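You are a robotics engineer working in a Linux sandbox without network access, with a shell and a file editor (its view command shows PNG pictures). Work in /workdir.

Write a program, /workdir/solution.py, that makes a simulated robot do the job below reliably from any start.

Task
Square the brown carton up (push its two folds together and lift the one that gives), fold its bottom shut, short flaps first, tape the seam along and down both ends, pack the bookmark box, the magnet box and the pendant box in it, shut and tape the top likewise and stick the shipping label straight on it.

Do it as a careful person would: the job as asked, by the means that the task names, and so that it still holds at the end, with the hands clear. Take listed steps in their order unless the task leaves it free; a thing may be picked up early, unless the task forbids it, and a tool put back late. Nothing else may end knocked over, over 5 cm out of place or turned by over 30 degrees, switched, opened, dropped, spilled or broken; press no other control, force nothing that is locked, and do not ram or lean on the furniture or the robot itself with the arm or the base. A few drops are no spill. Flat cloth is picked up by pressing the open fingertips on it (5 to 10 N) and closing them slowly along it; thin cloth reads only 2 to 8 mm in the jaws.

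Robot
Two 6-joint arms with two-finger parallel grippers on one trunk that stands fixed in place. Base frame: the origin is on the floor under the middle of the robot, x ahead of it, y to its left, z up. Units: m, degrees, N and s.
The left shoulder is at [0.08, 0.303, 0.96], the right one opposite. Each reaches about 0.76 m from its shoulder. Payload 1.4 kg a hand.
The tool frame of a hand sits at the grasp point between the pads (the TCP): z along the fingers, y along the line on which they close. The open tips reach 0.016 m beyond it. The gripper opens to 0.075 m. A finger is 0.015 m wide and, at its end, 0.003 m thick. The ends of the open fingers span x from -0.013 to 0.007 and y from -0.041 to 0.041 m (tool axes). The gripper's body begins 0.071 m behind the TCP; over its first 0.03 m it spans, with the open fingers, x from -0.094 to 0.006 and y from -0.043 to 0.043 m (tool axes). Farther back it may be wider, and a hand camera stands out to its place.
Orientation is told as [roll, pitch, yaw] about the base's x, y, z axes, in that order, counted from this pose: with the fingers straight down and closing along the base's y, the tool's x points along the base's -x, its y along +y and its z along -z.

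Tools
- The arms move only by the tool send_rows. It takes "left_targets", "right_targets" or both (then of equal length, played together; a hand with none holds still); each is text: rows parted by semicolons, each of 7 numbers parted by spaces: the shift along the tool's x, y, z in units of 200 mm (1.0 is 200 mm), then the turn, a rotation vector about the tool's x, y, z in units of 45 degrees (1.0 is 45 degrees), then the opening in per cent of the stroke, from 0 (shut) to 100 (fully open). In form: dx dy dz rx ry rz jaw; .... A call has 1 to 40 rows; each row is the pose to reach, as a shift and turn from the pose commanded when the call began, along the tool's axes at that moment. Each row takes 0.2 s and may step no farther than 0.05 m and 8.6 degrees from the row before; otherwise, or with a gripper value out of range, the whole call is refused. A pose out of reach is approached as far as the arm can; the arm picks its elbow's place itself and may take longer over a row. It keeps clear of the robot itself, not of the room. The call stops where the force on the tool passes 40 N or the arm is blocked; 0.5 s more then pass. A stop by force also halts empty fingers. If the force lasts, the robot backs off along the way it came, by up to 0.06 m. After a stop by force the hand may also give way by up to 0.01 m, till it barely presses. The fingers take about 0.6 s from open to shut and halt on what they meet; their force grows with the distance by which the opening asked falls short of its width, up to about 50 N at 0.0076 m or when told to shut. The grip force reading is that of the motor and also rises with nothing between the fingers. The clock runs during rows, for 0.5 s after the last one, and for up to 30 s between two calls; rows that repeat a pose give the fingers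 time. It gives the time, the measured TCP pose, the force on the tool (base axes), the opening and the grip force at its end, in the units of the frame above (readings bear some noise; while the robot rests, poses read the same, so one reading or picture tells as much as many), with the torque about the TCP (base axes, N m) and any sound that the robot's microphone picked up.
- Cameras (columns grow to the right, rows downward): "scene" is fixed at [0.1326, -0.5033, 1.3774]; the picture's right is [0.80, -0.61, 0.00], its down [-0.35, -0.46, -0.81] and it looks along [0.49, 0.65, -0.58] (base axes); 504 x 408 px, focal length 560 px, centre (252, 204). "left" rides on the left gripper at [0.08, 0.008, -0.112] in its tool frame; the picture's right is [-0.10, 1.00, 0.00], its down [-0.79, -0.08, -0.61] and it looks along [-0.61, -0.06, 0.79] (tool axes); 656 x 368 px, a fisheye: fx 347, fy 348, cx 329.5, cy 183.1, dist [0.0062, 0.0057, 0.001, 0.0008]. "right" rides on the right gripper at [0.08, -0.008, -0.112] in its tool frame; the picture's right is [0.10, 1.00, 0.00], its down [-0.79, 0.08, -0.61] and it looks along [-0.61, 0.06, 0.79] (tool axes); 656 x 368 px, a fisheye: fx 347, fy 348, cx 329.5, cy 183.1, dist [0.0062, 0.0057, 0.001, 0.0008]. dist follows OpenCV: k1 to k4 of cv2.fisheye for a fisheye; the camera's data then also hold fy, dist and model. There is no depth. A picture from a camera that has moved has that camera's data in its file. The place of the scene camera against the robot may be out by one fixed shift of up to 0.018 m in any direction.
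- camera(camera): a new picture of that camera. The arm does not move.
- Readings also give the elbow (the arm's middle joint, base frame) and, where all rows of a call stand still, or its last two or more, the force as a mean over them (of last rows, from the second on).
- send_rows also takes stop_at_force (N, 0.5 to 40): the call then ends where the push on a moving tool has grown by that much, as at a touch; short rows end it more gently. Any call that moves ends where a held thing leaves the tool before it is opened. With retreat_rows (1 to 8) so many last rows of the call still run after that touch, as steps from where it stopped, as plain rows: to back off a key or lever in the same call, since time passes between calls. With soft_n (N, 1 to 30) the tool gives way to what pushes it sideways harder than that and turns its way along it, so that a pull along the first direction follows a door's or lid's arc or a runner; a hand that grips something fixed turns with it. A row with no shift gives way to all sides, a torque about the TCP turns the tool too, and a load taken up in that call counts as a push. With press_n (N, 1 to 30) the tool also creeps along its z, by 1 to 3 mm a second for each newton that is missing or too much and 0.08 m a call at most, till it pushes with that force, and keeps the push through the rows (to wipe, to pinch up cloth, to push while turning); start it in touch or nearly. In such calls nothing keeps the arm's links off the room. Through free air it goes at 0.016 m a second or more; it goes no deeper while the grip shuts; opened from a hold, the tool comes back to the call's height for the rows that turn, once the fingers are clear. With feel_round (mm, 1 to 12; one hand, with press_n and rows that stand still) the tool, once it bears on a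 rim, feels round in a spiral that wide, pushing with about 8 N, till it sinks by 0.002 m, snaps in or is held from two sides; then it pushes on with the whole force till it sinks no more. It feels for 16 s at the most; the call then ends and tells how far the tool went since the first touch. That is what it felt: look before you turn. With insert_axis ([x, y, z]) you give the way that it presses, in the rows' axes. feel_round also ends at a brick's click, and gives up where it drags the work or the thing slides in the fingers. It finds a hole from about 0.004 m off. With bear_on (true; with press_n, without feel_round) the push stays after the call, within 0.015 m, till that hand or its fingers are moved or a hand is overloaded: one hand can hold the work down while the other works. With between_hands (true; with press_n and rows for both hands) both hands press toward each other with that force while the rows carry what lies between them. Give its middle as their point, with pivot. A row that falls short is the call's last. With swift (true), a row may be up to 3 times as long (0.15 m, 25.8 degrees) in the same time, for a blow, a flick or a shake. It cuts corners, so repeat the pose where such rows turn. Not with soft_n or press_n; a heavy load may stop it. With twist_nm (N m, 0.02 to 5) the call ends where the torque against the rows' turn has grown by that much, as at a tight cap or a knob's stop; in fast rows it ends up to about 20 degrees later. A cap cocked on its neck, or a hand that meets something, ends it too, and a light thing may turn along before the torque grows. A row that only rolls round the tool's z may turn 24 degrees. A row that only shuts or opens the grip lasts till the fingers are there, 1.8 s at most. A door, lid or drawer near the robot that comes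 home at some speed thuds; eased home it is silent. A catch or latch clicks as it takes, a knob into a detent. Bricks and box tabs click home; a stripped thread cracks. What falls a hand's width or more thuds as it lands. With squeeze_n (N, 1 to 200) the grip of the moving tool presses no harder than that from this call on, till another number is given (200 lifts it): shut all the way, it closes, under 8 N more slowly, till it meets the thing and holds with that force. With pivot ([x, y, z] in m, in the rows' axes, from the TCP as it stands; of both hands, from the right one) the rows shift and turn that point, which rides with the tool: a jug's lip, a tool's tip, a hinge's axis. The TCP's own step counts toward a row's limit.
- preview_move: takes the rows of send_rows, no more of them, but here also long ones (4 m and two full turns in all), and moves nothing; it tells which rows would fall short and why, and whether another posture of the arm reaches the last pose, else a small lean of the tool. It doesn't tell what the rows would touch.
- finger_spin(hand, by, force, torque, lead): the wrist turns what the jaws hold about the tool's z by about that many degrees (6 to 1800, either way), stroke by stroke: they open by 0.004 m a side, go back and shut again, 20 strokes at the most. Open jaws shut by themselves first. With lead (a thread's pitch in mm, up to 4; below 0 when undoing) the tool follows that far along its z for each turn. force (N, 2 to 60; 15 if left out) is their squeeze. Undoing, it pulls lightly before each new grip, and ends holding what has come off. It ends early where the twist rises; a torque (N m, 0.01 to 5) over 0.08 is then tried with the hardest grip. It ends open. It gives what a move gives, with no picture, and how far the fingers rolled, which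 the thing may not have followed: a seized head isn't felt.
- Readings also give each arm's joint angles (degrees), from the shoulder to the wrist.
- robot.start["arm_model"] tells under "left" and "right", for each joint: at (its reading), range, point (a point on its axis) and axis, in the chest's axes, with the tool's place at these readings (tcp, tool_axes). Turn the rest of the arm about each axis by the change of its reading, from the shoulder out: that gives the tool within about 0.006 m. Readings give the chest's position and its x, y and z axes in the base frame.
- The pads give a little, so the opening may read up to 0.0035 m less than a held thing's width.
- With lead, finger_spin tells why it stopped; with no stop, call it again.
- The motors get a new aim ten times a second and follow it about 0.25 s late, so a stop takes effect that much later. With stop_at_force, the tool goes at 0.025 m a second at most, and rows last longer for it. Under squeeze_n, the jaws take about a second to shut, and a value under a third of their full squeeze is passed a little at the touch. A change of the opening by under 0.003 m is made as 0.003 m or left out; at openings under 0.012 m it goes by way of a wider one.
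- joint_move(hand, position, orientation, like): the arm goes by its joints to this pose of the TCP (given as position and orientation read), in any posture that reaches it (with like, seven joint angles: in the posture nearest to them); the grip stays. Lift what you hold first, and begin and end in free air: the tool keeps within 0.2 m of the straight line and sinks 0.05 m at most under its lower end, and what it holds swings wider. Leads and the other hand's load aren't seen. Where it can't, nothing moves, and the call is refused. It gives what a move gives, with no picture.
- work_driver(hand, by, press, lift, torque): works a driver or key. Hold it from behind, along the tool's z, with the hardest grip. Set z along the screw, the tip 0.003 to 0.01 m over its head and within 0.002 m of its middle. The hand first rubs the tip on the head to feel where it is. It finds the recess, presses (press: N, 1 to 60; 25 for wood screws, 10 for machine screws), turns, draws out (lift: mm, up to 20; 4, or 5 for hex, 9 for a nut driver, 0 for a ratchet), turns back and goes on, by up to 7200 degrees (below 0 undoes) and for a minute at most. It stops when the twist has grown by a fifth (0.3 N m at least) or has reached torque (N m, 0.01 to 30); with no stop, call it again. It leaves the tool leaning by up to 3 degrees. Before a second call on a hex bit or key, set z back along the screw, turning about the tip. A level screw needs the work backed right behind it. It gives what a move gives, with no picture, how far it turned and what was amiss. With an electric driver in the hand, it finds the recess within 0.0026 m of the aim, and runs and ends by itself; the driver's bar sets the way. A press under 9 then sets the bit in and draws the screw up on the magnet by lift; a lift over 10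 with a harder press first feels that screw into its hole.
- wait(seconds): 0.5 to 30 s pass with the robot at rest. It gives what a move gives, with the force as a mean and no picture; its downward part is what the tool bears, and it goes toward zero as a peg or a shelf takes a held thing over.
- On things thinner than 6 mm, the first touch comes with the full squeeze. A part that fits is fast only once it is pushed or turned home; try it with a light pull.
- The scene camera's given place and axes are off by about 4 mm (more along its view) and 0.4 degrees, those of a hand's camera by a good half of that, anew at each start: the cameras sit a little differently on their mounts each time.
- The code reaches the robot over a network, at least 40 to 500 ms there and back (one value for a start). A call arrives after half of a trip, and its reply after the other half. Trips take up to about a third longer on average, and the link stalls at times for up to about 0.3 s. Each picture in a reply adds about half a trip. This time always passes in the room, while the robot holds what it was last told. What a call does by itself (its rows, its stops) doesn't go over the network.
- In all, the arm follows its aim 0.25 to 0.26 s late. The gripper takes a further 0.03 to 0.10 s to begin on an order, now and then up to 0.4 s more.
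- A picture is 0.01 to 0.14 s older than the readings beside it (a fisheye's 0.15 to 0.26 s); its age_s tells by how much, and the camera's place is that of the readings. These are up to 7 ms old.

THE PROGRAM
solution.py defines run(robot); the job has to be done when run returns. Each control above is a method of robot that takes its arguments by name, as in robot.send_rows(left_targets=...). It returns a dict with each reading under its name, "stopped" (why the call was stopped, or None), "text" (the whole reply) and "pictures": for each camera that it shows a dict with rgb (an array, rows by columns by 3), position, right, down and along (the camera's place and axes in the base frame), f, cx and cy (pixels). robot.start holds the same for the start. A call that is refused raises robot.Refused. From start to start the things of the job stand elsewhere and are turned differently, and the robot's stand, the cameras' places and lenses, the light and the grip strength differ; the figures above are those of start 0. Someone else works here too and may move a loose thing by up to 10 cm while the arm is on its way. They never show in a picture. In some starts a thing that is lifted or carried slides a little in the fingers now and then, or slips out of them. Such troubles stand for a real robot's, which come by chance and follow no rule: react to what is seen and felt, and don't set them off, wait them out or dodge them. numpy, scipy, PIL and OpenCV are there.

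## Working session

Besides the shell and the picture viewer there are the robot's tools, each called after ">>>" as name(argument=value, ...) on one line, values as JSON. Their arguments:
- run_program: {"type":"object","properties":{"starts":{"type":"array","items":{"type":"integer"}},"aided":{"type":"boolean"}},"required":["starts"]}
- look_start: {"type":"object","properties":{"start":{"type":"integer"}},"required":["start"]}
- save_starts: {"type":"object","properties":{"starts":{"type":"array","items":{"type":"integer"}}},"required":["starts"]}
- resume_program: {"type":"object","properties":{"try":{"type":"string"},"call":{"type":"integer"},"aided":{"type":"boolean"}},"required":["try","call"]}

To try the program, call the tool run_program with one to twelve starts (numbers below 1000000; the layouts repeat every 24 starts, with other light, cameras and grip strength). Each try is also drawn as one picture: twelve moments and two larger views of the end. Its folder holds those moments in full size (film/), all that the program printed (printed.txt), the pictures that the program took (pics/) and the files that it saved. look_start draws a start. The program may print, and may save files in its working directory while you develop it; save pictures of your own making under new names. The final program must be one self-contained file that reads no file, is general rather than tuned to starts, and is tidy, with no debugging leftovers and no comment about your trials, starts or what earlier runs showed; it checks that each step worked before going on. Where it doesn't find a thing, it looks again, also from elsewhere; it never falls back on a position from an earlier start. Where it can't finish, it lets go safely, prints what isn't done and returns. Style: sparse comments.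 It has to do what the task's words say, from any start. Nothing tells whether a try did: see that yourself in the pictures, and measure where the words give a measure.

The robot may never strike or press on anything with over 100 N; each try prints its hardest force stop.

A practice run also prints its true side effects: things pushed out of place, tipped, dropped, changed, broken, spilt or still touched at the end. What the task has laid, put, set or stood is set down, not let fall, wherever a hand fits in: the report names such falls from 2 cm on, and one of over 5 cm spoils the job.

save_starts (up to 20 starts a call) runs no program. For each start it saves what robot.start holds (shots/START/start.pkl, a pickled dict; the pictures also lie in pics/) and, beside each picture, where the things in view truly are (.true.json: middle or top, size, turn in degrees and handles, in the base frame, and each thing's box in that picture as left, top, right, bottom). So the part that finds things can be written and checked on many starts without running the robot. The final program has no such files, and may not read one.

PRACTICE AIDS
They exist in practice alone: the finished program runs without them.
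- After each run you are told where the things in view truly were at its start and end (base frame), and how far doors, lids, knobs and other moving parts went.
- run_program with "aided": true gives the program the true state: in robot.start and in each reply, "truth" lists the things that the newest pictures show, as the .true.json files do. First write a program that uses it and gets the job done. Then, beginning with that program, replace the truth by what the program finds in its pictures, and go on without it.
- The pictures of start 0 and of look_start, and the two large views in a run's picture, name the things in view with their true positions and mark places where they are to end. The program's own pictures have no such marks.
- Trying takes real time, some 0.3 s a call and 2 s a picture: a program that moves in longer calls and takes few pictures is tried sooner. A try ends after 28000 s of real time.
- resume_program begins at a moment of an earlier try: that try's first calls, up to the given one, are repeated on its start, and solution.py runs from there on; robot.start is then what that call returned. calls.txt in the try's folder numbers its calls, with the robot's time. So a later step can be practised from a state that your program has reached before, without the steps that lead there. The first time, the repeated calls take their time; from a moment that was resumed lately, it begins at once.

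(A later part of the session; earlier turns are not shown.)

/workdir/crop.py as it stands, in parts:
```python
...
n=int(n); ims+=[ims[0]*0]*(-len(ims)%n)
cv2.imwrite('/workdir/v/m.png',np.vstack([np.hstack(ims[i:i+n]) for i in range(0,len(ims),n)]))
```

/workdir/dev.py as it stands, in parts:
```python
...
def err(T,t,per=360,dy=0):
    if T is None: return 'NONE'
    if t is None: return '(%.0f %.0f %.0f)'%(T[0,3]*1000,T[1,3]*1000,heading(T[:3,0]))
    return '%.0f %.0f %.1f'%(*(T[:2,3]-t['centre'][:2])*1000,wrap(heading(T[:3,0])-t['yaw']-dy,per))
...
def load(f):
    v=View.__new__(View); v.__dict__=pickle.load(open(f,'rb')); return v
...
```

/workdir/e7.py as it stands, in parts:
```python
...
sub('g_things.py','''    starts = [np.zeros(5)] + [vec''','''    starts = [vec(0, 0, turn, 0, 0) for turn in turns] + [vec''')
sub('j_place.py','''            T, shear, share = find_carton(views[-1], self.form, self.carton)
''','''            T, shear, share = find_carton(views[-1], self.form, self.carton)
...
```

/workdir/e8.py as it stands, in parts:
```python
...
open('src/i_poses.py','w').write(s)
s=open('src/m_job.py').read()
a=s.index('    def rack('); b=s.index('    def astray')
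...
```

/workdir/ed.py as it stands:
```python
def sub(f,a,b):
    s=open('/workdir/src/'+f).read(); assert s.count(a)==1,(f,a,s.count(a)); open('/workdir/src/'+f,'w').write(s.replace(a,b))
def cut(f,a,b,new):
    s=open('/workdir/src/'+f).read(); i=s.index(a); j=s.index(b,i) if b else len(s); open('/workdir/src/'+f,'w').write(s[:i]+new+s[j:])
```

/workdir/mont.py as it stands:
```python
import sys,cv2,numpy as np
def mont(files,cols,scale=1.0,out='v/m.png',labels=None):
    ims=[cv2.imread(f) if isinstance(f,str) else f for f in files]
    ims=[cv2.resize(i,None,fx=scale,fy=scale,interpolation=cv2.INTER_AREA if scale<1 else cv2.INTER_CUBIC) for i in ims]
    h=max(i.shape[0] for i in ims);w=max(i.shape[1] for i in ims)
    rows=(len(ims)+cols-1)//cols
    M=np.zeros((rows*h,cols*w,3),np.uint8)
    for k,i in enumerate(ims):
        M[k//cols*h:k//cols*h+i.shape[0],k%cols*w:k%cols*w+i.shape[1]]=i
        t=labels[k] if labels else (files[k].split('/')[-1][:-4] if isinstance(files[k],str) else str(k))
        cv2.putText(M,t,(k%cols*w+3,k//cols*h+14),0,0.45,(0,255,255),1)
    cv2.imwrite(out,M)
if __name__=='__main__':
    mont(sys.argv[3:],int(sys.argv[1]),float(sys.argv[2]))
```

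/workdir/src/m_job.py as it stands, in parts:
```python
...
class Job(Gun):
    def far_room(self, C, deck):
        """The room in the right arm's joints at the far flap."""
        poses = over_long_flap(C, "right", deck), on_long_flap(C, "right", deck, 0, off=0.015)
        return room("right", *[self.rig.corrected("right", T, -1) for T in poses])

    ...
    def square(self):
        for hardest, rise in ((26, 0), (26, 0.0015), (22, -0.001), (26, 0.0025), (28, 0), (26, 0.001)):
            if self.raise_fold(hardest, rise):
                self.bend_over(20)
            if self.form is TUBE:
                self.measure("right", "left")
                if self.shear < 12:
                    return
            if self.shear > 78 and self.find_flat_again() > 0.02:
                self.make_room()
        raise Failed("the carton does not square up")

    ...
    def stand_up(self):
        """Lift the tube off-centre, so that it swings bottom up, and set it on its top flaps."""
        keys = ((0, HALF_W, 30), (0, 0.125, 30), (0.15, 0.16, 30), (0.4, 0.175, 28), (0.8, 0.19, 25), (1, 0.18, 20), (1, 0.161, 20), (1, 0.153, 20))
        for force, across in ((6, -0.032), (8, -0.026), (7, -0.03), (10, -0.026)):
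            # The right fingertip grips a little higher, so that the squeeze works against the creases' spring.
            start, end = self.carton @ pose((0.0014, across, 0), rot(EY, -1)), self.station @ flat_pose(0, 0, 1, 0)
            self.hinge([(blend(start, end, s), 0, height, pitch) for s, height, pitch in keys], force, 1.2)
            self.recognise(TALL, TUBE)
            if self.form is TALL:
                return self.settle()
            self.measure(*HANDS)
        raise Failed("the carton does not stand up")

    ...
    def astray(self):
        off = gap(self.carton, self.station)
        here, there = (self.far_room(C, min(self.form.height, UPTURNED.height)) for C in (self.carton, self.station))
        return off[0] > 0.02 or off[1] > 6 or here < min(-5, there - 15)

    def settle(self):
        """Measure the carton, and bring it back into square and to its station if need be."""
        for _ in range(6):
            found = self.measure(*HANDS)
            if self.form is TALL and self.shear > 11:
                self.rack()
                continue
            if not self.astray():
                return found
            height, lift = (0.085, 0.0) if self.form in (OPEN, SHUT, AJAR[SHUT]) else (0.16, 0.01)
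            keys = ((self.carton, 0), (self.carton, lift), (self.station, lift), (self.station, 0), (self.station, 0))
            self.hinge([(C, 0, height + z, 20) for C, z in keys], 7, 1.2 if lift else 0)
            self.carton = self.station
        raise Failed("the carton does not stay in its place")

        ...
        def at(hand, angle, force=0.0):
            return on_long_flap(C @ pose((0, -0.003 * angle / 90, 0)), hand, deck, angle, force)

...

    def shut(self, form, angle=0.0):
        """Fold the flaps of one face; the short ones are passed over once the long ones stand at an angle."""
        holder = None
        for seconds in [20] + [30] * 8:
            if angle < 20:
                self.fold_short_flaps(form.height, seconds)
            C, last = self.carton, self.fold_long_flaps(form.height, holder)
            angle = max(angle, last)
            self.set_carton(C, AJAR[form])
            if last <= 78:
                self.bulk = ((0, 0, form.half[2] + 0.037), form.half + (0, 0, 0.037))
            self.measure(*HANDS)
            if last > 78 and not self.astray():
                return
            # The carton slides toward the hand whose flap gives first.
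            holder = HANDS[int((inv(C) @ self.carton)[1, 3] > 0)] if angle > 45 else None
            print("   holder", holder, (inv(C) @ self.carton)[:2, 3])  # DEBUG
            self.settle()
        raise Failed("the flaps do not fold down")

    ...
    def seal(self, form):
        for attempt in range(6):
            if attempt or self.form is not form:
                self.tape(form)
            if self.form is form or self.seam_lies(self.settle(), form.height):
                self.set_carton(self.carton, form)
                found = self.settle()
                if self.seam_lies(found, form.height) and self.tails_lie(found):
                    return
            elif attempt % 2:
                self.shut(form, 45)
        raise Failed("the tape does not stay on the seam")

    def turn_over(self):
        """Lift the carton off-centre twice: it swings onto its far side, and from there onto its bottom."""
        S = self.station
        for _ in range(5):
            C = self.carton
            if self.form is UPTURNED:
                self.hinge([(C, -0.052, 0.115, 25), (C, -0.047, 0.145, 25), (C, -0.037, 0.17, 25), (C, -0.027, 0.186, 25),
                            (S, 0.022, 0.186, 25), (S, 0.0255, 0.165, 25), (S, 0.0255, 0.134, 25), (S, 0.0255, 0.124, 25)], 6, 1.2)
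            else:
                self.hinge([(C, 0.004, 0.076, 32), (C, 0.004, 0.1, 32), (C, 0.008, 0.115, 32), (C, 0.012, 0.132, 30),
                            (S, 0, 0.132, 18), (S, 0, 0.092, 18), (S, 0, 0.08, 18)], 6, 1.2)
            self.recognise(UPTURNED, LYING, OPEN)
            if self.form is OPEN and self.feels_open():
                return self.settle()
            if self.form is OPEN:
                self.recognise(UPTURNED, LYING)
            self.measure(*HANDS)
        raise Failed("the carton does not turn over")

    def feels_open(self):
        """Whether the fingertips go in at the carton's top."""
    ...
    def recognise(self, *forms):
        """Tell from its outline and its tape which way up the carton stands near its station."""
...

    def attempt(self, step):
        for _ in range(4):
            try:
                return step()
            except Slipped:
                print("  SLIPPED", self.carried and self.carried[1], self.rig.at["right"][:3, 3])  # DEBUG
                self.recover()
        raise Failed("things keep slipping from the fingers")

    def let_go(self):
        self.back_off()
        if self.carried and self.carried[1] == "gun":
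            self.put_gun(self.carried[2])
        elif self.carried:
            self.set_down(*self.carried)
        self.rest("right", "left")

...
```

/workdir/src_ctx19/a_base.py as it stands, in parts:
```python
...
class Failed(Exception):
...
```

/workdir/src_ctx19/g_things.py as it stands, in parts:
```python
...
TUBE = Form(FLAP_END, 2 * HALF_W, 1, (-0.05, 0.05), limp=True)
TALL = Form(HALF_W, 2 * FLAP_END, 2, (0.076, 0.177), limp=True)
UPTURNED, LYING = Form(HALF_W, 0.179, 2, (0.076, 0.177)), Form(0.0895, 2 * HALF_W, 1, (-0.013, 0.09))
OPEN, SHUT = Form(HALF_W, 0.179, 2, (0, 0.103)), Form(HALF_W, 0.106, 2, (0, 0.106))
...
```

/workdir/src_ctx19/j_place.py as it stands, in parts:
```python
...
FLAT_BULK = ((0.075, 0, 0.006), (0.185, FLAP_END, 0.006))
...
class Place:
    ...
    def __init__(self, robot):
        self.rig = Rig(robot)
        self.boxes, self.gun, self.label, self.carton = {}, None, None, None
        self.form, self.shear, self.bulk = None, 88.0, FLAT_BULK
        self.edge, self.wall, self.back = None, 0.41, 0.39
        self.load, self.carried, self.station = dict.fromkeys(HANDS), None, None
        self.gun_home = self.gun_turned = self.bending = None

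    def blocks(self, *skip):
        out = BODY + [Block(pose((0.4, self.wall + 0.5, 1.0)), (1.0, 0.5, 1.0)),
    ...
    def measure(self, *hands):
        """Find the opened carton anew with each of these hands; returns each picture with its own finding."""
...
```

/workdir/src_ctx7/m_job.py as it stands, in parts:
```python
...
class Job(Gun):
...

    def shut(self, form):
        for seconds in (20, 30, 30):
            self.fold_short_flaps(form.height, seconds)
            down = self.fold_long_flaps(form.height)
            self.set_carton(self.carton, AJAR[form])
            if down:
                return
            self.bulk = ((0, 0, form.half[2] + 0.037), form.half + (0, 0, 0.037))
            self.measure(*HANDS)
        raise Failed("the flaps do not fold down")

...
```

```bash
cd /workdir && python3 - <<'E'
from ed import *
sub('m_job.py',"""        here, there = (self.far_room(C, min(self.form.height, UPTURNED.height)) for C in (self.carton, self.station))
        return off[0] > 0.02 or off[1] > 6 or here < min(-5, there - 15)
""","""        return off[0] > 0.02 or off[1] > 6
""")
E
grep -n "class Failed" -B1 -A8 src/*.py; sed -n 1,60p dev.py | grep -n "attempt\|def devrun" ; grep -n "def devrun" -A45 dev.py; cat src/k_boxes.py | sed -n 130,238p
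```

```text
src/a_base.py-15-
src/a_base.py:16:class Failed(Exception):
src/a_base.py-17-    pass
src/a_base.py-18-
src/a_base.py-19-
src/a_base.py-20-class Slipped(Failed):
src/a_base.py-21-    pass
src/a_base.py-22-
src/a_base.py-23-
src/a_base.py-24-# ---------------------------------------------------------------- geometry
86:def devrun(robot,resume=None,upto=99,before=None):
87-    job=begin(robot,Job,resume); job.report=None; del job.report
88-    first=0 if not resume else int(resume[1])+1
89-    try:
90-        if before: before(job)
91-        for i,(name,step) in enumerate(job.steps()):
92-            if first<=i<=upto:
93-                t=time.process_time(); print('--',i,name,time.strftime('%H:%M:%S'))
94-                job.attempt(step); job.rig.look('scene'); report(job); print('   cpu %.0f'%(time.process_time()-t)); save(job,str(i))
95-    except Exception:
96-        print('\n'.join(l for l in traceback.format_exc().splitlines() if l.startswith('  File') or not l.startswith(' '))[-700:]); st(job.rig,'END'); job.rig.look('scene'); report(job)
97-    return job
98-def picview(png,cast=None):
99-    d=json.load(open(png[:-4]+'.json')); d['rgb']=cv2.imread(png)[...,::-1]
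100-    return View(d,cast)
101-def runviews(run,rig):
102-    # (name, view) for every picture of a run, posed as the rig would
103-    import re
104-    R=sorted(glob.glob('/workdir/runs/'+run+'*'))[-1]; reads=[]
105-    for blk in re.split(r'(?m)^#',open(R+'/texts.txt').read())[1:]:
106-        g=lambda k:eval(re.search(k+r': (.*)',blk)[1])
107-        reads.append({h:(pose(g(h+'_position'),from_rpy(g(h+'_orientation'))),g(h+'_opening')) for h in HANDS})
108-    for f in sorted(glob.glob(R+'/pics/*.png'),key=lambda f:int(os.path.basename(f).split('_')[0])):
109-        cam=f[:-4].split('_')[-1]
110-        if cam=='scene': continue
111-        d=json.load(open(f[:-4]+'.json')); d['rgb']=cv2.imread(f)[...,::-1]
112-        r=min(reads,key=lambda r:norm(apply(r[cam][0],(0.08,-0.008*MIRROR[cam],-0.112))-d['position']))
113-        for h in HANDS: rig.read[h]=r[h][0]; rig.at[h]=rig.corrected(h,r[h][0]); rig.last[h+'_opening']=r[h][1]
114-        yield os.path.basename(f)[:-4],rig.look(cam,d)
115-def loadjob(run,tag):
116-    n,a,b,known=pickle.load(open(sorted(glob.glob('/workdir/runs/'+run+'*'))[-1]+f'/state_{tag}.pkl','rb'))
117-    job=Job.__new__(Job); job.__dict__.update(a); job.rig=Rig.__new__(Rig); job.rig.__dict__.update(b); KNOWN.update(known)
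118-    if isinstance(job.form,int): job.form=FORMS[job.form]
119-    return job
120-def overlay(v,P,name):
121-    im=v.rgb[...,::-1].copy(); im[v.hidden>0.5]//=2
122-    for u in v.project(P): cv2.circle(im,(int(round(u[0]*16)),int(round(u[1]*16))),12,(0,255,0),-1,shift=4)
123-    cv2.imwrite(name,im)
124-def surveyed(run,start):
125-    # calibrate offline on the survey pictures of a run
126-    class R: pass
127-    r=R(); r.start=pickle.load(open(f'/workdir/shots/{start%24}/start.pkl','rb')); rig=Rig(r)
128-    named=list(runviews(f'{run}_start{start}',rig))[:26]; views=[v for _,v in named]
129-    T,ok=adjust(rig,views[:22],spot_flat(views[:3]))
130-    for v in views: rig.repose(v)
131-    return rig,named,T
        if not rig.move(speed=0.05, hold=1, options=GENTLY, **{hand: H}):
            if abs(rig.grip(hand, 10) - BOXES[name][1][1]) < 0.006:
                self.load[hand] = placed(inv(box_grasp(name, *grasp)), box_balls(name))
                self.carried = (hand, name, self.boxes.pop(name), H)
                rig.move(speed=0.06, hold=1, **{hand: up(H, 0.04)})
                return True
        rig.release(hand, box_jaw(name))
        rig.move(**{hand: up(H, 0.06)})
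        return False

    def set_down(self, hand, name, place, H):
        rig = self.rig
        self.travel(hand, up(H, 0.04))
        rig.move(speed=0.05, hold=1, options=GENTLY, **{hand: H})
        rig.release(hand, box_jaw(name))
        self.load[hand], self.carried, self.boxes[name] = None, None, place
        rig.move(**{hand: up(H, 0.06)})

    def clear_table(self, keep_out):
        """Move the boxes that lie in the way, or that the carton would hide, to where they can be fetched later."""
        standing = Block(up(self.station, OPEN.height / 2), OPEN.half + 0.008)

        def improve(name):
            T, now, later = self.boxes[name], self.blocks(name), self.blocks(name, "carton") + [standing]
            if beside(placed(T, box_balls(name)), keep_out) > 0 and self.graspable(name, T, later, 0.008):
                return False
            return (self.carry(name, keep_out, lambda S: S[1, 3] < self.station[1, 3] and self.packable(name, S, later))
                    or self.carry(name, keep_out + [self.staging()], lambda S: self.graspable(name, S, later))
                    or self.carry(name, keep_out, lambda S: self.graspable(name, S, later))
                    or self.nudge_box(name, keep_out, lambda S: self.graspable(name, S, later))
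                    or not self.graspable(name, T, now, 0.004) and self.nudge_box(name, [], lambda S: self.graspable(name, S, now)))

        for _ in range(10):
            if not any(map(improve, list(self.boxes))):
                break

    def staging(self):
        """Where the left hand passes boxes to the right one."""
        return Block(self.station @ pose((-0.2, -0.06, 0)), (0.1, 0.11, 0.05))

    def make_way(self, name):
        """Move a box that lies beside the named one or where that is to be passed on."""
        zones = [self.staging(), lying(self.boxes[name], BOXES[name][1] + 0.08)]
        for rival, T in list(self.boxes.items()):
            if rival != name and beside(placed(T, box_balls(rival)), zones) < 0:
                blocks = self.blocks(rival, name)
                if any(self.carry(rival, some, lambda S: self.graspable(rival, S, blocks)) for some in (zones, zones[:1])
                       if beside(placed(T, box_balls(rival)), some) < 0):
                    return True
        return False

    def fetch(self, name):
        """Get a box into the right hand, by way of the table if need be; returns the grasp."""
        views = []
        for _ in range(12):
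            T, blocks = self.boxes[name], self.blocks(name)
            grasp = self.packable(name, T, blocks, 0.004)

            def handy(S):
                return self.graspable(name, S, blocks, leans=ALL_LEANS[:3])

            if grasp:
                self.rest("left")
                if self.pick(name, "right", grasp):
                    return grasp
            elif not (self.carry(name, [], lambda S: self.packable(name, S, blocks)) or self.make_way(name)
                      or not handy(T) and (self.carry(name, [], handy) or self.nudge_box(name, [], handy))
                      or not self.graspable(name, T, blocks) and self.nudge_box(name, [], lambda S: self.graspable(name, S, blocks))):
                if len(views) > 1:
                    break
                hand = HANDS[int(T[1, 3] < self.station[1, 3])]
                self.rest(other(hand))
                views += self.view_from(hand, T[:3, 3], avoid=views)
                self.boxes[name] = self.hunt(lambda views: find_box(views, name, T[:3, 3], 0.2), name + " box", T[:3, 3], views)
        raise Failed(f"the {name} box cannot be taken")

    def lies_inside(self, name):
        middle, views = apply(self.carton, (0, 0, 0.05)), []
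        for _ in range(2):
            views += self.view_from("right", middle, (0.3, 0.36), (72, 90), avoid=views, show=apply(self.carton, INSIDE))
            if views and box_area(views[-1], name, self.carton) > 0.17:
                return True
        return False

    def pack(self, name):
        rig = self.rig
        for _ in range(3):
            if name not in self.boxes:
                break
            self.rest("left")
            self.measure("right")
            lean = self.fetch(name)[1]
            way = packing_way(self.carton, name, lean)
            self.travel("right", way[0])
            try:
                stop = rig.move(right=way[1:], speed=0.05, turn=20, hold=1, options=GENTLY)
            except Slipped:
                stop = None
            st(rig, "seat", ["right"]); rig.look("right")  # DEBUG
            out = [T for T in way[::-1] if T[2, 3] > rig.at["right"][2, 3] + 0.005] or way[:1]
            if stop and rig.at["right"][2, 3] > way[-1][2, 3] + 0.012:
                rig.move(right=out, speed=0.06, turn=20)
                self.set_down(*self.carried)
            else:
                rig.release("right", BOXES[name][1][1] + 0.007)
                self.load["right"], self.carried = None, None
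                rig.move(right=out, speed=0.06, turn=20)
        if name in self.boxes or not self.lies_inside(name):
            raise Failed(f"the {name} box does not go in")
```

```bash
cd /workdir && python3 - <<'E'
from ed import *
cut('m_job.py',"    def attempt(self, step):","    def let_go(self):",'''    def regroup(self):
        self.let_go()
        if self.form is not None:
            self.measure(*HANDS)

    def attempt(self, step):
        """Do a step; after a slip or a failure, sort things out and take it up again."""
        remedies = []
        while True:
            try:
                if remedies:
                    remedies[-1]()
                return step()
            except Failed as reason:
                print("  SLIPPED" if isinstance(reason, Slipped) else "  Failed", reason, self.carried and self.carried[1], self.rig.at["right"][:3, 3])  # DEBUG
                remedies.append(self.recover if isinstance(reason, Slipped) and self.carried else self.regroup)
                if len(remedies) > 6 or remedies.count(self.regroup) > 2 or self.station is None:
                    raise

''')
sub('m_job.py',"""            # The right fingertip grips a little higher, so that the squeeze works against the creases' spring.
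""","""            if self.form is TALL:
                return self.settle()
            # The right fingertip grips a little higher, so that the squeeze works against the creases' spring.
""")
sub('m_job.py',"""            if self.form is TALL:
                return self.settle()
            self.measure(*HANDS)
        raise Failed("the carton does not stand up")""","""            if self.form is TUBE:
                self.measure(*HANDS)
        raise Failed("the carton does not stand up")""")
sub('m_job.py',"(7, -0.03), (10, -0.026)):","(7, -0.03), (10, -0.026), (6, -0.03)):")
sub('m_job.py',"""    def shut(self, form, angle=0.0):""","""    def shut(self, form):""")
sub('m_job.py',"""            if angle < 20:
                self.fold_short""","""            if self.folded[form] < 20:
                self.fold_short""")
sub('m_job.py',"            angle = max(angle, last)\n","            self.folded[form] = max(self.folded[form], last)\n")
sub('m_job.py',"> 0)] if angle > 45 else None","> 0)] if self.folded[form] > 45 else None")
sub('m_job.py',"self.shut(form, 45)","self.shut(form)")
sub('j_place.py',"""        self.gun_home = self.gun_turned = self.bending = None
""","""        self.gun_home = self.gun_turned = self.bending = None
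        self.folded = {UPTURNED: 0.0, SHUT: 0.0}
""")
sub('m_job.py',"""        for _ in range(5):
            C = self.carton
            if self.form is UPTURNED:""","""        for _ in range(6):
            if self.form is OPEN and self.feels_open():
                return self.settle()
            if self.form is OPEN:
                self.recognise(UPTURNED, LYING)
                self.measure(*HANDS)
            C = self.carton
            if self.form is UPTURNED:""")
sub('m_job.py',"""            if self.form is OPEN and self.feels_open():
                return self.settle()
            if self.form is OPEN:
                self.recognise(UPTURNED, LYING)
            self.measure(*HANDS)
        raise""","""            if self.form is not OPEN:
                self.measure(*HANDS)
        raise""")
E
grep -n "class Form" -A12 src/g_things.py; grep -n "def save" -A10 dev.py; grep -n "def begin" -A22 dev.py; grep -n "^FORMS" dev.py
```

```text
229:class Form:
230-    """A state of the opened carton: its outline, its tube's axis and where its walls lie on that."""
231-
232-    def __init__(self, half_width, height, axis, walls, gable=0.0, limp=False):
233-        self.height, self.across, self.limp = height, 3 - axis, limp
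234-        self.half = vec(HALF_L, half_width, (height + gable) / 2)
235-        edges = cuboid((-HALF_L, -half_width, 0), (HALF_L, half_width, height))
236-        on_walls = (edges[:, axis] > walls[0]) & (edges[:, axis] < walls[1])
237-        self.edges = edges[(edges[:, 3 + axis] == 0) & (edges[:, 2] < height - gable + 0.001) | on_walls]
238-        ridges = [(x, y, height + gable) for x in (-0.11, 0, 0.11) for y in (-0.016, 0.016)]
239-        self.hull = np.vstack([edges[::4, :3], ridges])
240-
241-    def placed(self, T, x):
64:def save(job,tag):
65-    r=job.rig.robot; job.rig.robot=None; job.rig.__dict__.pop('seen',None)
66-    pickle.dump((r.n,{k:(FORMS.index(v) if k=='form' else v) for k,v in job.__dict__.items() if k!='rig'},job.rig.__dict__,dict(KNOWN)),open(f'state_{tag}.pkl','wb')); job.rig.robot=r
67-    print(f'== {tag} done at call {r.n}, {job.rig.last["t"]:.0f} s')
68-def begin(robot,cls,resume=None):
69-    sys.stdout=open('log.txt','w',buffering=1)
70-    if not resume: return cls(Counted(robot))
71-    n,a,b,known=pickle.load(open(f'/workdir/runs/{resume[0]}/state_{resume[1]}.pkl','rb'))
72-    job=cls.__new__(cls); job.__dict__.update(a); job.rig=Rig.__new__(Rig); job.rig.__dict__.update(b); job.rig.robot=Counted(robot,n); KNOWN.update(known)
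73-    if isinstance(job.form,int): job.form=FORMS[job.form]
74-    return job
68:def begin(robot,cls,resume=None):
69-    sys.stdout=open('log.txt','w',buffering=1)
70-    if not resume: return cls(Counted(robot))
71-    n,a,b,known=pickle.load(open(f'/workdir/runs/{resume[0]}/state_{resume[1]}.pkl','rb'))
72-    job=cls.__new__(cls); job.__dict__.update(a); job.rig=Rig.__new__(Rig); job.rig.__dict__.update(b); job.rig.robot=Counted(robot,n); KNOWN.update(known)
73-    if isinstance(job.form,int): job.form=FORMS[job.form]
74-    return job
75-def report(job):
76-    s='   '
77-    K=KNOWN
78-    if job.carton is not None and job.form is None: s+='flat '+err(job.carton,K.get('brown carton'))
79-    elif job.carton is not None:
80-        try:
81-            T=kframe(); d=apply(inv(job.carton),T[:3,3])*1000
82-            s+='carton true-in-frame %s yaw %.1f z-axis %s'%(d.round(0),wrap(heading(T[:3,0])-heading(job.carton[:3,0]),180),T[:3,2].round(2))
83-        except Exception as e: s+=repr(e)
84-    s+=' '+angles()+' | '+' '.join(k[0]+' '+err(T,K.get(k+' box'),90)+' |' for k,T in job.boxes.items())+' gun '+err(job.gun,K.get('red tape gun'))
85-    print(s)
86-def devrun(robot,resume=None,upto=99,before=None):
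87-    job=begin(robot,Job,resume); job.report=None; del job.report
88-    first=0 if not resume else int(resume[1])+1
89-    try:
90-        if before: before(job)
10:FORMS=[None,TUBE,TALL,UPTURNED,OPEN,SHUT,AJAR[UPTURNED],AJAR[SHUT],LYING]
```

```bash
cd /workdir && python3 - <<'E'
from ed import *
import re
s=open('src/m_job.py').read().replace("self.folded[form]","self.folded"); open('src/m_job.py','w').write(s)
sub('j_place.py',"""        self.form, self.shear, self.bulk = None, 88.0, FLAT_BULK
""","""        self.form, self.shear, self.folded, self.bulk = None, 88.0, 0.0, FLAT_BULK
""")
sub('j_place.py',"        self.folded = {UPTURNED: 0.0, SHUT: 0.0}\n","")
sub('m_job.py',"""        S = self.station
        for _ in range(6):
            if self.form is OPEN and""","""        S, self.folded = self.station, 0.0
        for _ in range(6):
            if self.form is OPEN and""")
s=open('dev.py').read().replace("job=cls.__new__(cls); job.__dict__.update(a)","job=cls.__new__(cls); job.folded=0.0; job.__dict__.update(a)"); open('dev.py','w').write(s)
E
cat > ends.py <<'E'
# ends.py RUN : montage of the last views (packed inside, left end, right end, label) per start
import sys,glob,os,json,cv2,numpy as np
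rows=[]
for d in sorted(glob.glob(f'/workdir/runs/{sys.argv[1]}_*')):
    if len(sys.argv)>2 and d.split('start')[1] not in sys.argv[2:]: continue
    fs=sorted(glob.glob(d+'/pics/*.png'),key=lambda f:int(os.path.basename(f).split('_')[0]))
    J={f:json.load(open(f[:-4]+'.json')) for f in fs}
    R=[f for f in fs if f.endswith('right.png')]; Lf=[f for f in fs if f.endswith('left.png')]
    def pair():
        for i in range(len(fs)-1,0,-1):
            a,b=fs[i-1],fs[i]
            if a in Lf and b in R and int(os.path.basename(b).split('_')[0])-int(os.path.basename(a).split('_')[0])<6: return a,b
    inside=[f for f in R if J[f]['position'][2]>1.06 and np.hypot(J[f]['position'][0]-0.44,J[f]['position'][1]+0.135)<0.125 and int(os.path.basename(f).split('_')[0])>300]
    def yellow(f):
        h=cv2.cvtColor(cv2.imread(f),cv2.COLOR_BGR2HSV); return ((h[...,0]>130)&(h[...,0]<165)&(h[...,1]>90)).sum()>150
    inside=[f for f in inside if yellow(f)] or [R[0]]
    ims=[cv2.resize(cv2.imread(f),None,fx=0.6,fy=0.6,interpolation=cv2.INTER_AREA) for f in (inside[-1],*pair(),R[-1])]
    row=np.hstack(ims); cv2.putText(row,d.split('start')[1],(3,16),0,0.55,(0,255,255),2); rows.append(row)
cv2.imwrite('/workdir/v/m.png',np.vstack(rows))
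E
python3 ends.py 105 103 105 106 107 108 109 110
```

```text
(no output)
```

View /workdir/v/m.png

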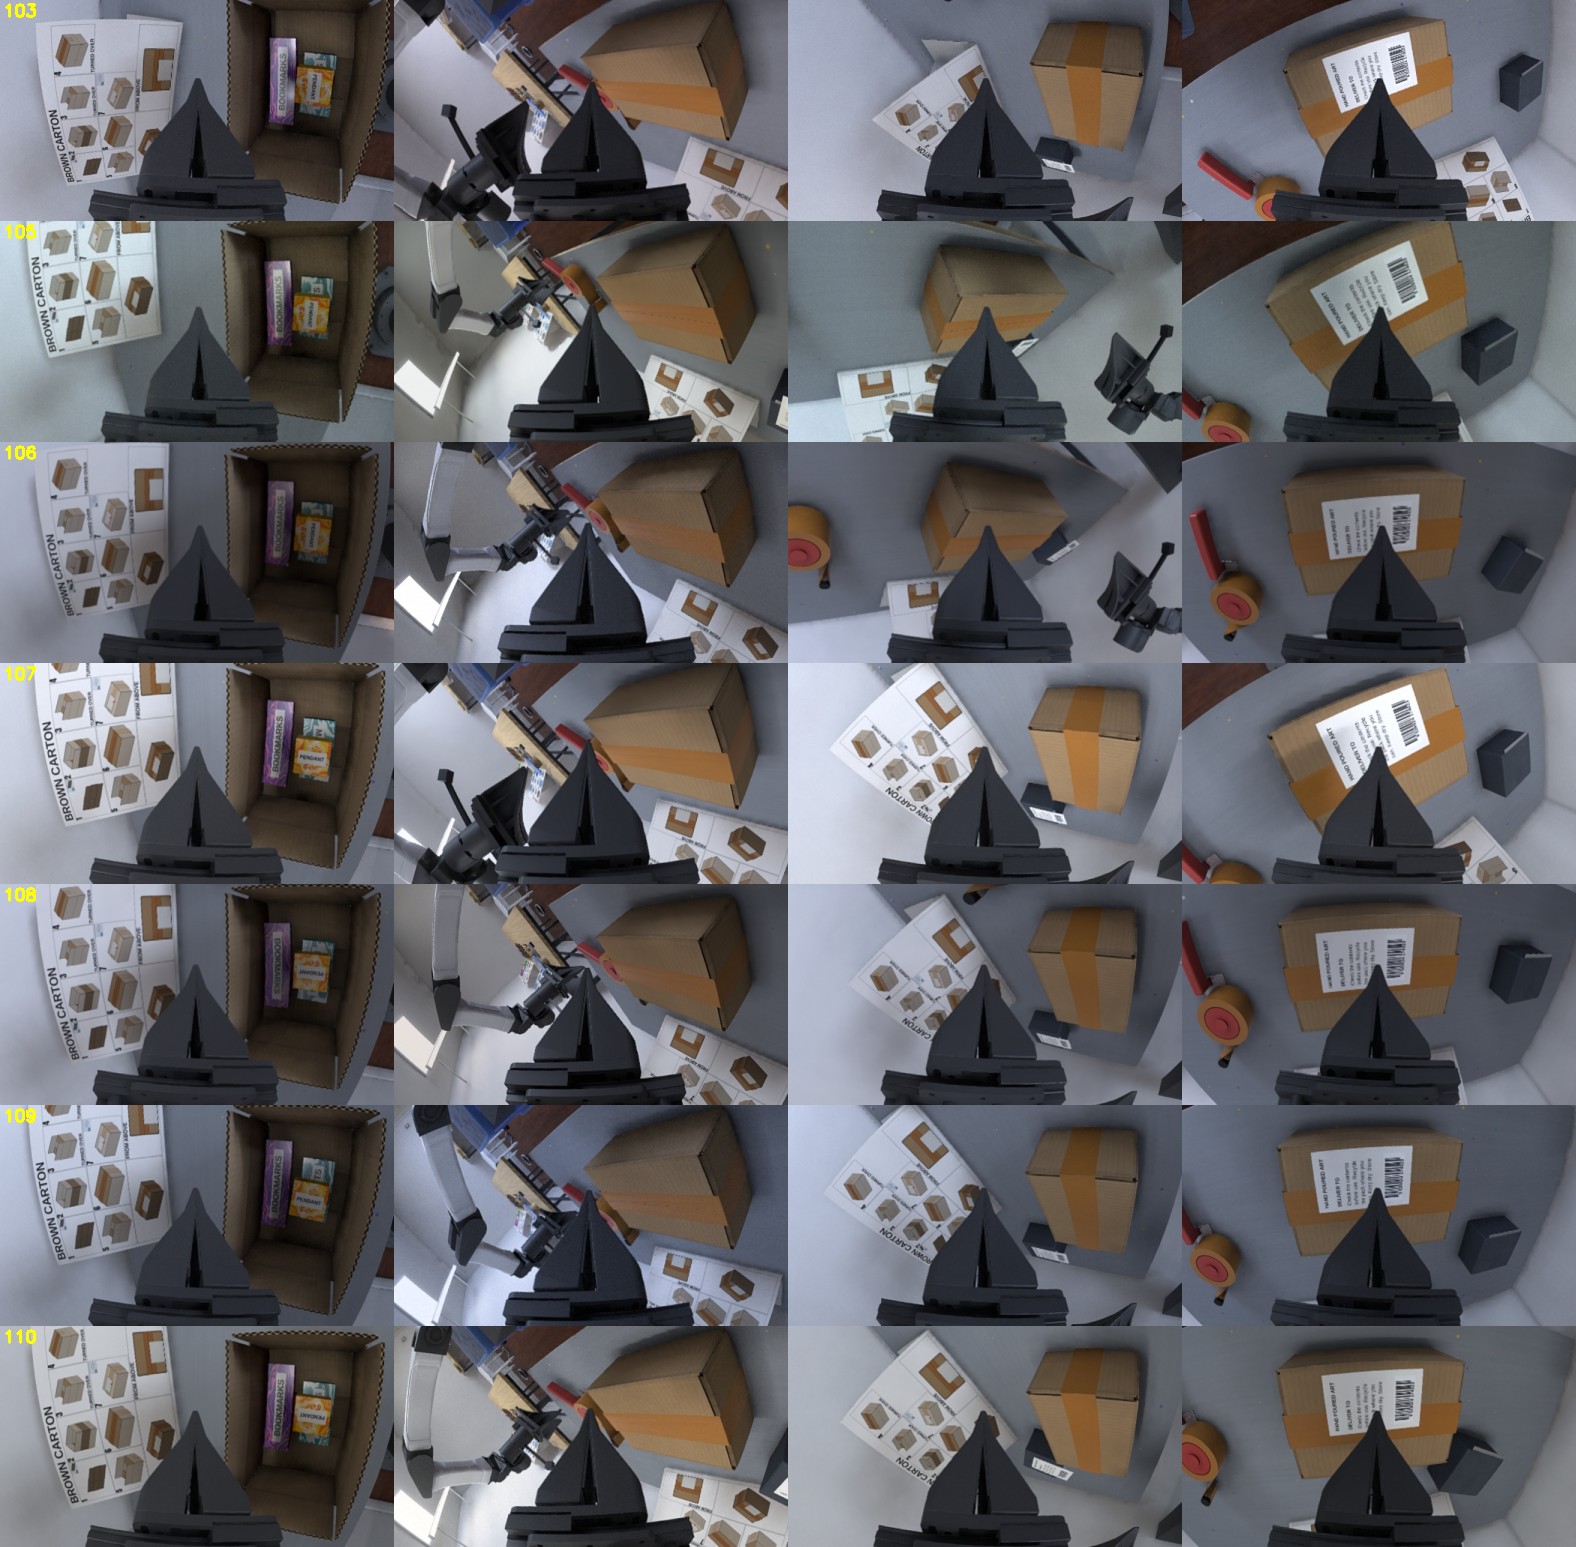

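```bash
cd /workdir
ls shots/22/pics shots/46/pics 2>/dev/null; ls -d runs/*start22 runs/*start46 runs/*start70 2>/dev/null; python3 mont.py 3 1.0 shots/22/pics/000_scene.png shots/22/pics/000_left.png shots/22/pics/000_right.png; python3 - <<'E'
import pickle,json,glob
s=pickle.load(open('/workdir/shots/22/start.pkl','rb'))
print({k:v for k,v in s.items() if k in('left_position','right_position','chest position','chest axes')})
from dev import *
L=pickle.load(open('layouts.pkl','rb'))
for n in range(24): print(n,'edge',err(L[n]['edge'],None),'flat',err(L[n]['carton'],None),'label',err(L[n]['label'],None),'gun',err(L[n]['gun'],None) if L[n]['gun'] is not None else None)
E
```

```text
shots/22/pics:
000_left.json
000_left.png
000_left.true.json
000_right.json
000_right.png
000_right.true.json
000_scene.json
000_scene.png
000_scene.true.json
{'left_position': [0.2739, -0.0028, 0.9556], 'right_position': [0.1581, -0.5386, 1.0099], 'chest position': [-0.0001, -0.0001, 0.9599], 'chest axes': [[1.0, 0.0002, 0.0], [-0.0002, 1.0, 0.0], [0.0, 0.0, 1.0]]}
0 edge (307 94 2) flat (449 169 -68) label (638 317 2) gun None
1 edge (226 -144 -2) flat (359 -75 -83) label (540 128 -20) gun (452 -431 -11)
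2 edge (264 -178 2) flat (387 -99 -88) label (649 108 -11) gun None
3 edge (263 -109 0) flat (396 -34 -89) label (563 77 35) gun None
4 edge (316 -154 0) flat (505 -85 -114) label (649 190 15) gun (596 -394 14)
5 edge (272 -41 2) flat (515 29 -123) label (643 242 3) gun None
6 edge (357 -75 0) flat (463 -2 -78) label (728 212 23) gun (580 -464 4)
7 edge (309 -99 -2) flat (463 -38 -65) label (593 274 3) gun None
8 edge (259 -185 2) flat (376 -109 -71) label (641 85 27) gun (513 -511 -7)
9 edge (368 -242 0) flat (534 -167 -93) label (685 110 0) gun (583 -516 2)
10 edge (265 -185 2) flat (495 -102 -81) label (540 227 -23) gun None
11 edge (273 -130 0) flat (435 -55 -90) label (585 160 0) gun (483 -466 2)
12 edge (265 -80 0) flat (435 -5 -90) label (585 210 0) gun (479 -407 -4)
13 edge (266 -242 0) flat (418 -168 -98) label (595 138 -3) gun (526 -481 4)
14 edge (249 -172 2) flat (395 -93 -96) label (558 91 -23) gun (462 -475 10)
15 edge (222 -168 0) flat (369 -98 -69) label (525 185 5) gun (466 -424 -4)
16 edge (312 -130 0) flat (505 -60 -111) label (657 132 -13) gun None
17 edge (260 -191 -2) flat (494 -137 -126) label (611 96 -7) gun None
18 edge (277 -178 2) flat (446 -99 -74) label (591 194 -3) gun (493 -482 20)
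19 edge (277 -80 0) flat (435 -5 -90) label (585 210 0) gun (471 -436 10)
20 edge (308 -78 0) flat (482 -3 -90) label (635 210 0) gun (526 -413 0)
21 edge (216 -138 0) flat (408 -71 -117) label (534 174 12) gun (452 -528 7)
22 edge (200 -317 -44) flat (375 -382 -135) label (633 -336 -45) gun (119 -707 -43)
23 edge (324 -208 -2) flat (471 -139 -85) label (681 124 -23) gun None
```

View /workdir/v/m.png

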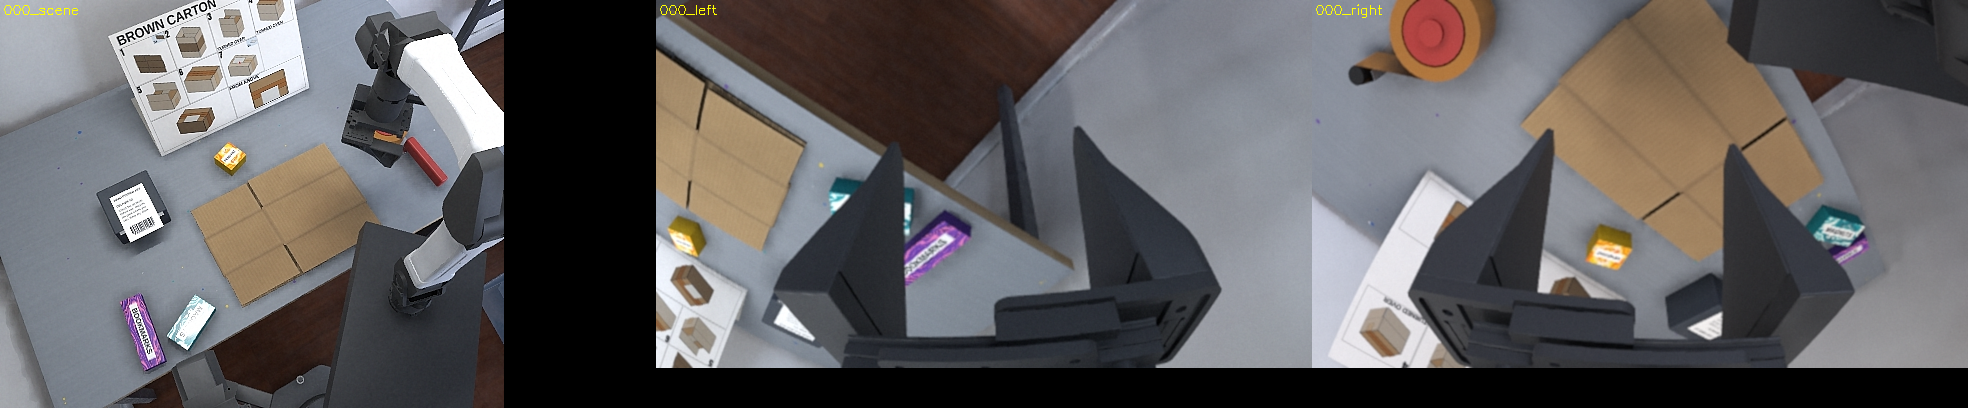

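```bash
cd /workdir && sed -n 1,13p src/i_poses.py; sed -n 28,80p src/i_poses.py; sed -n 116,205p src/i_poses.py
```

```text
# ---------------------------------------------------------------- hand poses
# A carton frame lies on the table; its x runs along the seam to the robot's right, its y away from the robot.

TIP = vec(-0.003, 0, 0.016)
FOLD_TILT = {"left": 30, "right": 24}
FOLD_CORNER = {"left": 0.0028, "right": 0.0023}
FLOOR = 0.011


def up(T, height):
    return shifted(T, EZ * height)


def at_fold(C, hand, along, height, extra_tilt=0.0):
    R = end_axes(C, hand, FOLD_TILT[hand] + extra_tilt, 20, 12)
    corner = (0.007, 0.003 * np.sign(R[:, 1] @ inward(C, hand)), 0.016)
    return tip_at(apply(C, (along, 0, height + FOLD_CORNER[hand])), R, corner)


def fold_at(angle):
    """Where the right fold stands, along and over the flat carton, with the end walls at this angle."""
    return 0.11 + 0.15 * cos(angle), 0.15 * (sin(angle) - sin(2))


def before_fold(C, hand, height, angle=2):
    along, raised = (FOLD_A - 0.011, 0) if hand == "left" else vec(0.016, 0) + fold_at(angle)
    return at_fold(C, hand, along, raised + height)


def on_flat(hand, along, across, pitch):
    """The shut fingers on top of the flat carton, in its frame."""
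    return tip_at((along, across, np.interp(along, (FOLD_A, 0.04), (0.0068, 0.0122)) + 0.002), end_axes(np.eye(4), hand, 35, pitch))


def leaving_fold(C):
    return [at_fold(C, "left", along, height, 5) for along, height in ((-0.135, 0.04), (-0.17, 0.1), (-0.26, 0.16))]


def on_ridge(C, angle, force):
    """The right fingers on the raised fold while the end walls stand at this angle."""
    point = apply(C, (0.1145 + 0.15 * cos(angle), 0, 0.007 + 0.15 * sin(angle)))
    slant = max(0, 115 - angle)
    push = -(EZ * cos(slant) + C[:3, 0] * sin(slant)) * force
    return pushing("right", tip_at(point, end_axes(C, "right", -40, 28), (-0.003, 0, 0.003)), (push, point))


def on_end(C, hand, across, height, pitch, force=0.0, off=0.0, weight=0.0):
    """A corner of the fingertips on an end wall; two of them make a hinge. The flaps are too slippery for that."""
    R, n = end_axes(C, hand, 40, pitch, 8), inward(C, hand)
    point = apply(C, (0, across, height)) - n * (HALF_L + off)
    T = tip_at(point, R, (0.007, 0.003 * np.sign(R[:, 1] @ n), 0.016))
    return pushing(hand, T, (n * force + EZ * weight / 2, point))


def racking(E, hand, shear, force=0.0, off=0.0):
    """A fingertip beside the middle of an end wall of the standing tube, whose long walls run askew by this angle."""
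    s = MIRROR[hand]
    T = on_end(E @ pose(s * 0.11 * vec(cos(shear) - 1, sin(shear), 0)), hand, s * 0.035, 0.115, 22, off=off)
    point = apply(T, TIP)
    return pushing(hand, T, (unit((E[:3, 3] - point) * (1, 1, 0)) * force, point))


FINGER_RIDGES = np.vstack([chain((x, s * 0.003, 0.016), (back, s * 0.0143, -0.025), 21) - TIP
                           for x, back in ((0.006, 0.008), (-0.012, -0.05)) for s in (-1, 1)])


def steadying(C, height, style, force=0.0):
    """The shut left fingers on the top, out of the gun's way."""
    along, across, bearing, slope, roll = style
    ahead, point = C[:3, 0] * cos(bearing) - C[:3, 1] * sin(bearing), apply(C, (along, across, height))
    R = aim(ahead * cos(slope) - EZ * sin(slope), -ahead) @ rot(EZ, roll)
    return pushing("left", tip_at(point, R), (-EZ * force, point))


# The gun's frame lies on the table under it. It is turned with one grasp and worked with the other.
GUN_WEIGHT, GUN_MASS, ROLLER = 4.7, vec(0.025, -0.005, 0.026), vec(0.1415, -0.0505, 0.029)
TURNING = pose((-0.058, -0.018, 0.024), aim(EX * sin(25) - EZ * cos(25), -EX))
WORKING = pose((-0.046, -0.018, 0.024), aim(-EZ, EX))
GUN_GRASPS = [TURNING, WORKING] + [pose(TURNING[:3, 3], aim(EX * sin(a) - EZ * cos(a), side * EX))
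                                   for side, a in ((-1, 0), (-1, 40), (1, 20), (1, -15))]
GUN_BALLS = np.vstack([chain((-0.145, -0.018, 0.029, 0.017), (-0.02, -0.018, 0.029, 0.017), 6),
                       [(0.037 + 0.03 * cos(a), 0.0075 + 0.03 * sin(a), 0.029, 0.029) for a in range(0, 360, 45)],
                       [(0.095, -0.035, 0.029, 0.029), (*ROLLER, 0.024)]])


def bearing_gun(G, grasp, *loads):
    return pushing("right", G @ grasp, (EZ * GUN_WEIGHT, apply(G, GUN_MASS)), *loads)


def upended(G, angle):
    """The gun raised about its nose."""
    return turned(G, apply(G, (0.15, 0, 0)) * (1, 1, 0) + EZ * TABLE, np.cross(EZ, G[:3, 0]), angle)


def by_handle(G, angle, side, tilt):
    """The hand on its handle's end meanwhile, tilted toward the nose."""
    return pose(apply(upended(G, angle), (-0.12, -0.018, 0.033)), aim(G[:3, 0] * sin(tilt) - EZ * cos(tilt), side * G[:3, 0]))


def rolling(C, along, height, lean):
    """The gun with its roller's axle at this place over the seam, its handle leaning to the left."""
    u = C[:3, 0]
    x, y = u * sin(lean) - EZ * cos(lean), u * cos(lean) + EZ * sin(lean)
    return tip_at(apply(C, (along, 0, height)), np.column_stack([x, y, np.cross(x, y)]), ROLLER)


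def taping(C, along, height, lean, force=0.0, bearing=90.0):
    """The right hand's pose for it; bearing tells from where the roller presses: 0 right, 90 above, 180 left."""
    G = rolling(C, along, height, lean)
    return bearing_gun(G, WORKING, (-(C[:3, 0] * cos(bearing) + EZ * sin(bearing)) * force, apply(G, ROLLER)))


def box_balls(name):
    size = BOXES[name][1]
    r = size[2] / 2
    xs, ys = [np.linspace(-1, 1, math.ceil(s / r / 2) + 1) * (s / 2 - 0.7 * r) for s in size[:2]]
    return np.array([(x, y, r, r) for x in xs for y in ys])


def box_grasp(name, turn, lean, offset=0.0):
    """The hand in a box's frame; it leans toward its camera's side and grips that much off the middle."""
    tips = 0.008 if name == "bookmark" else 0.012
    height = tips + 0.016 * cos(lean) + max(0.008 * sin(lean), -0.013 * sin(lean))
    return flat_pose(0, 0, turn, 0) @ pose((offset, 0, height), aim(-EZ * cos(lean) - EX * sin(lean), EX))


def pressing(point, bearing, tilt, side):
    """Shut fingers with the long edge of their tip on a level face."""
    ahead = vec(cos(bearing), sin(bearing), 0)
    return tip_at(point, aim(ahead * sin(tilt) - EZ * cos(tilt), side * np.cross(EZ, ahead)))


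PACKING_OFFSET = 0.016
# Across the carton, the level set on, and the hand's tilt toward the robot, which lifts the wrist over the far flap.
SEATS = {"bookmark": (0.041, FLOOR, 18), "magnet": (-0.023, FLOOR, 0), "pendant": (-0.016, FLOOR + 0.032, 0)}


def packing_way(C, name, lean):
    """Poses of the right hand from above the flaps down to the box's seat; the heel goes in before the camera."""
    across, floor, tilt = SEATS[name]
    held = box_grasp(name, 0, lean, PACKING_OFFSET)
    reach = BOXES[name][1] / 2
    height = floor + held[2, 3] * cos(tilt) + 0.6 * reach[1] * sin(tilt) + 0.4 * reach[0] * abs(sin(lean + 7))
    height = max(height, 0.047 - 0.1 * sin(tilt))
    keys = ((0.03, 0.005, 0.235, 18), (0.03, 0.003, 0.17, 8), (0.03, 0, 0.115, tilt / 2), (0.014, across * 0.8, 0.09, tilt),
            (0.014, across, max(0.072, height + 0.008), tilt), (PACKING_OFFSET, across, height, tilt))
    return [C @ pose((a, b, z), rot(EX, t) @ box_grasp(name, 0, -7)[:3, :3]) for a, b, z, t in keys]


LABEL_PLACE, LABEL_JAW = vec(0, -0.029, SHUT.height), 0.036


def label_axes(side, twist, pitch, roll=0.0):
    """The hand with its camera on either side; it twists within the pads' plane, so that the label only bends across."""
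    return aim(EX * cos(pitch) - EZ * sin(pitch), side * EY) @ rot(EY, twist) @ rot(EZ, roll)
```

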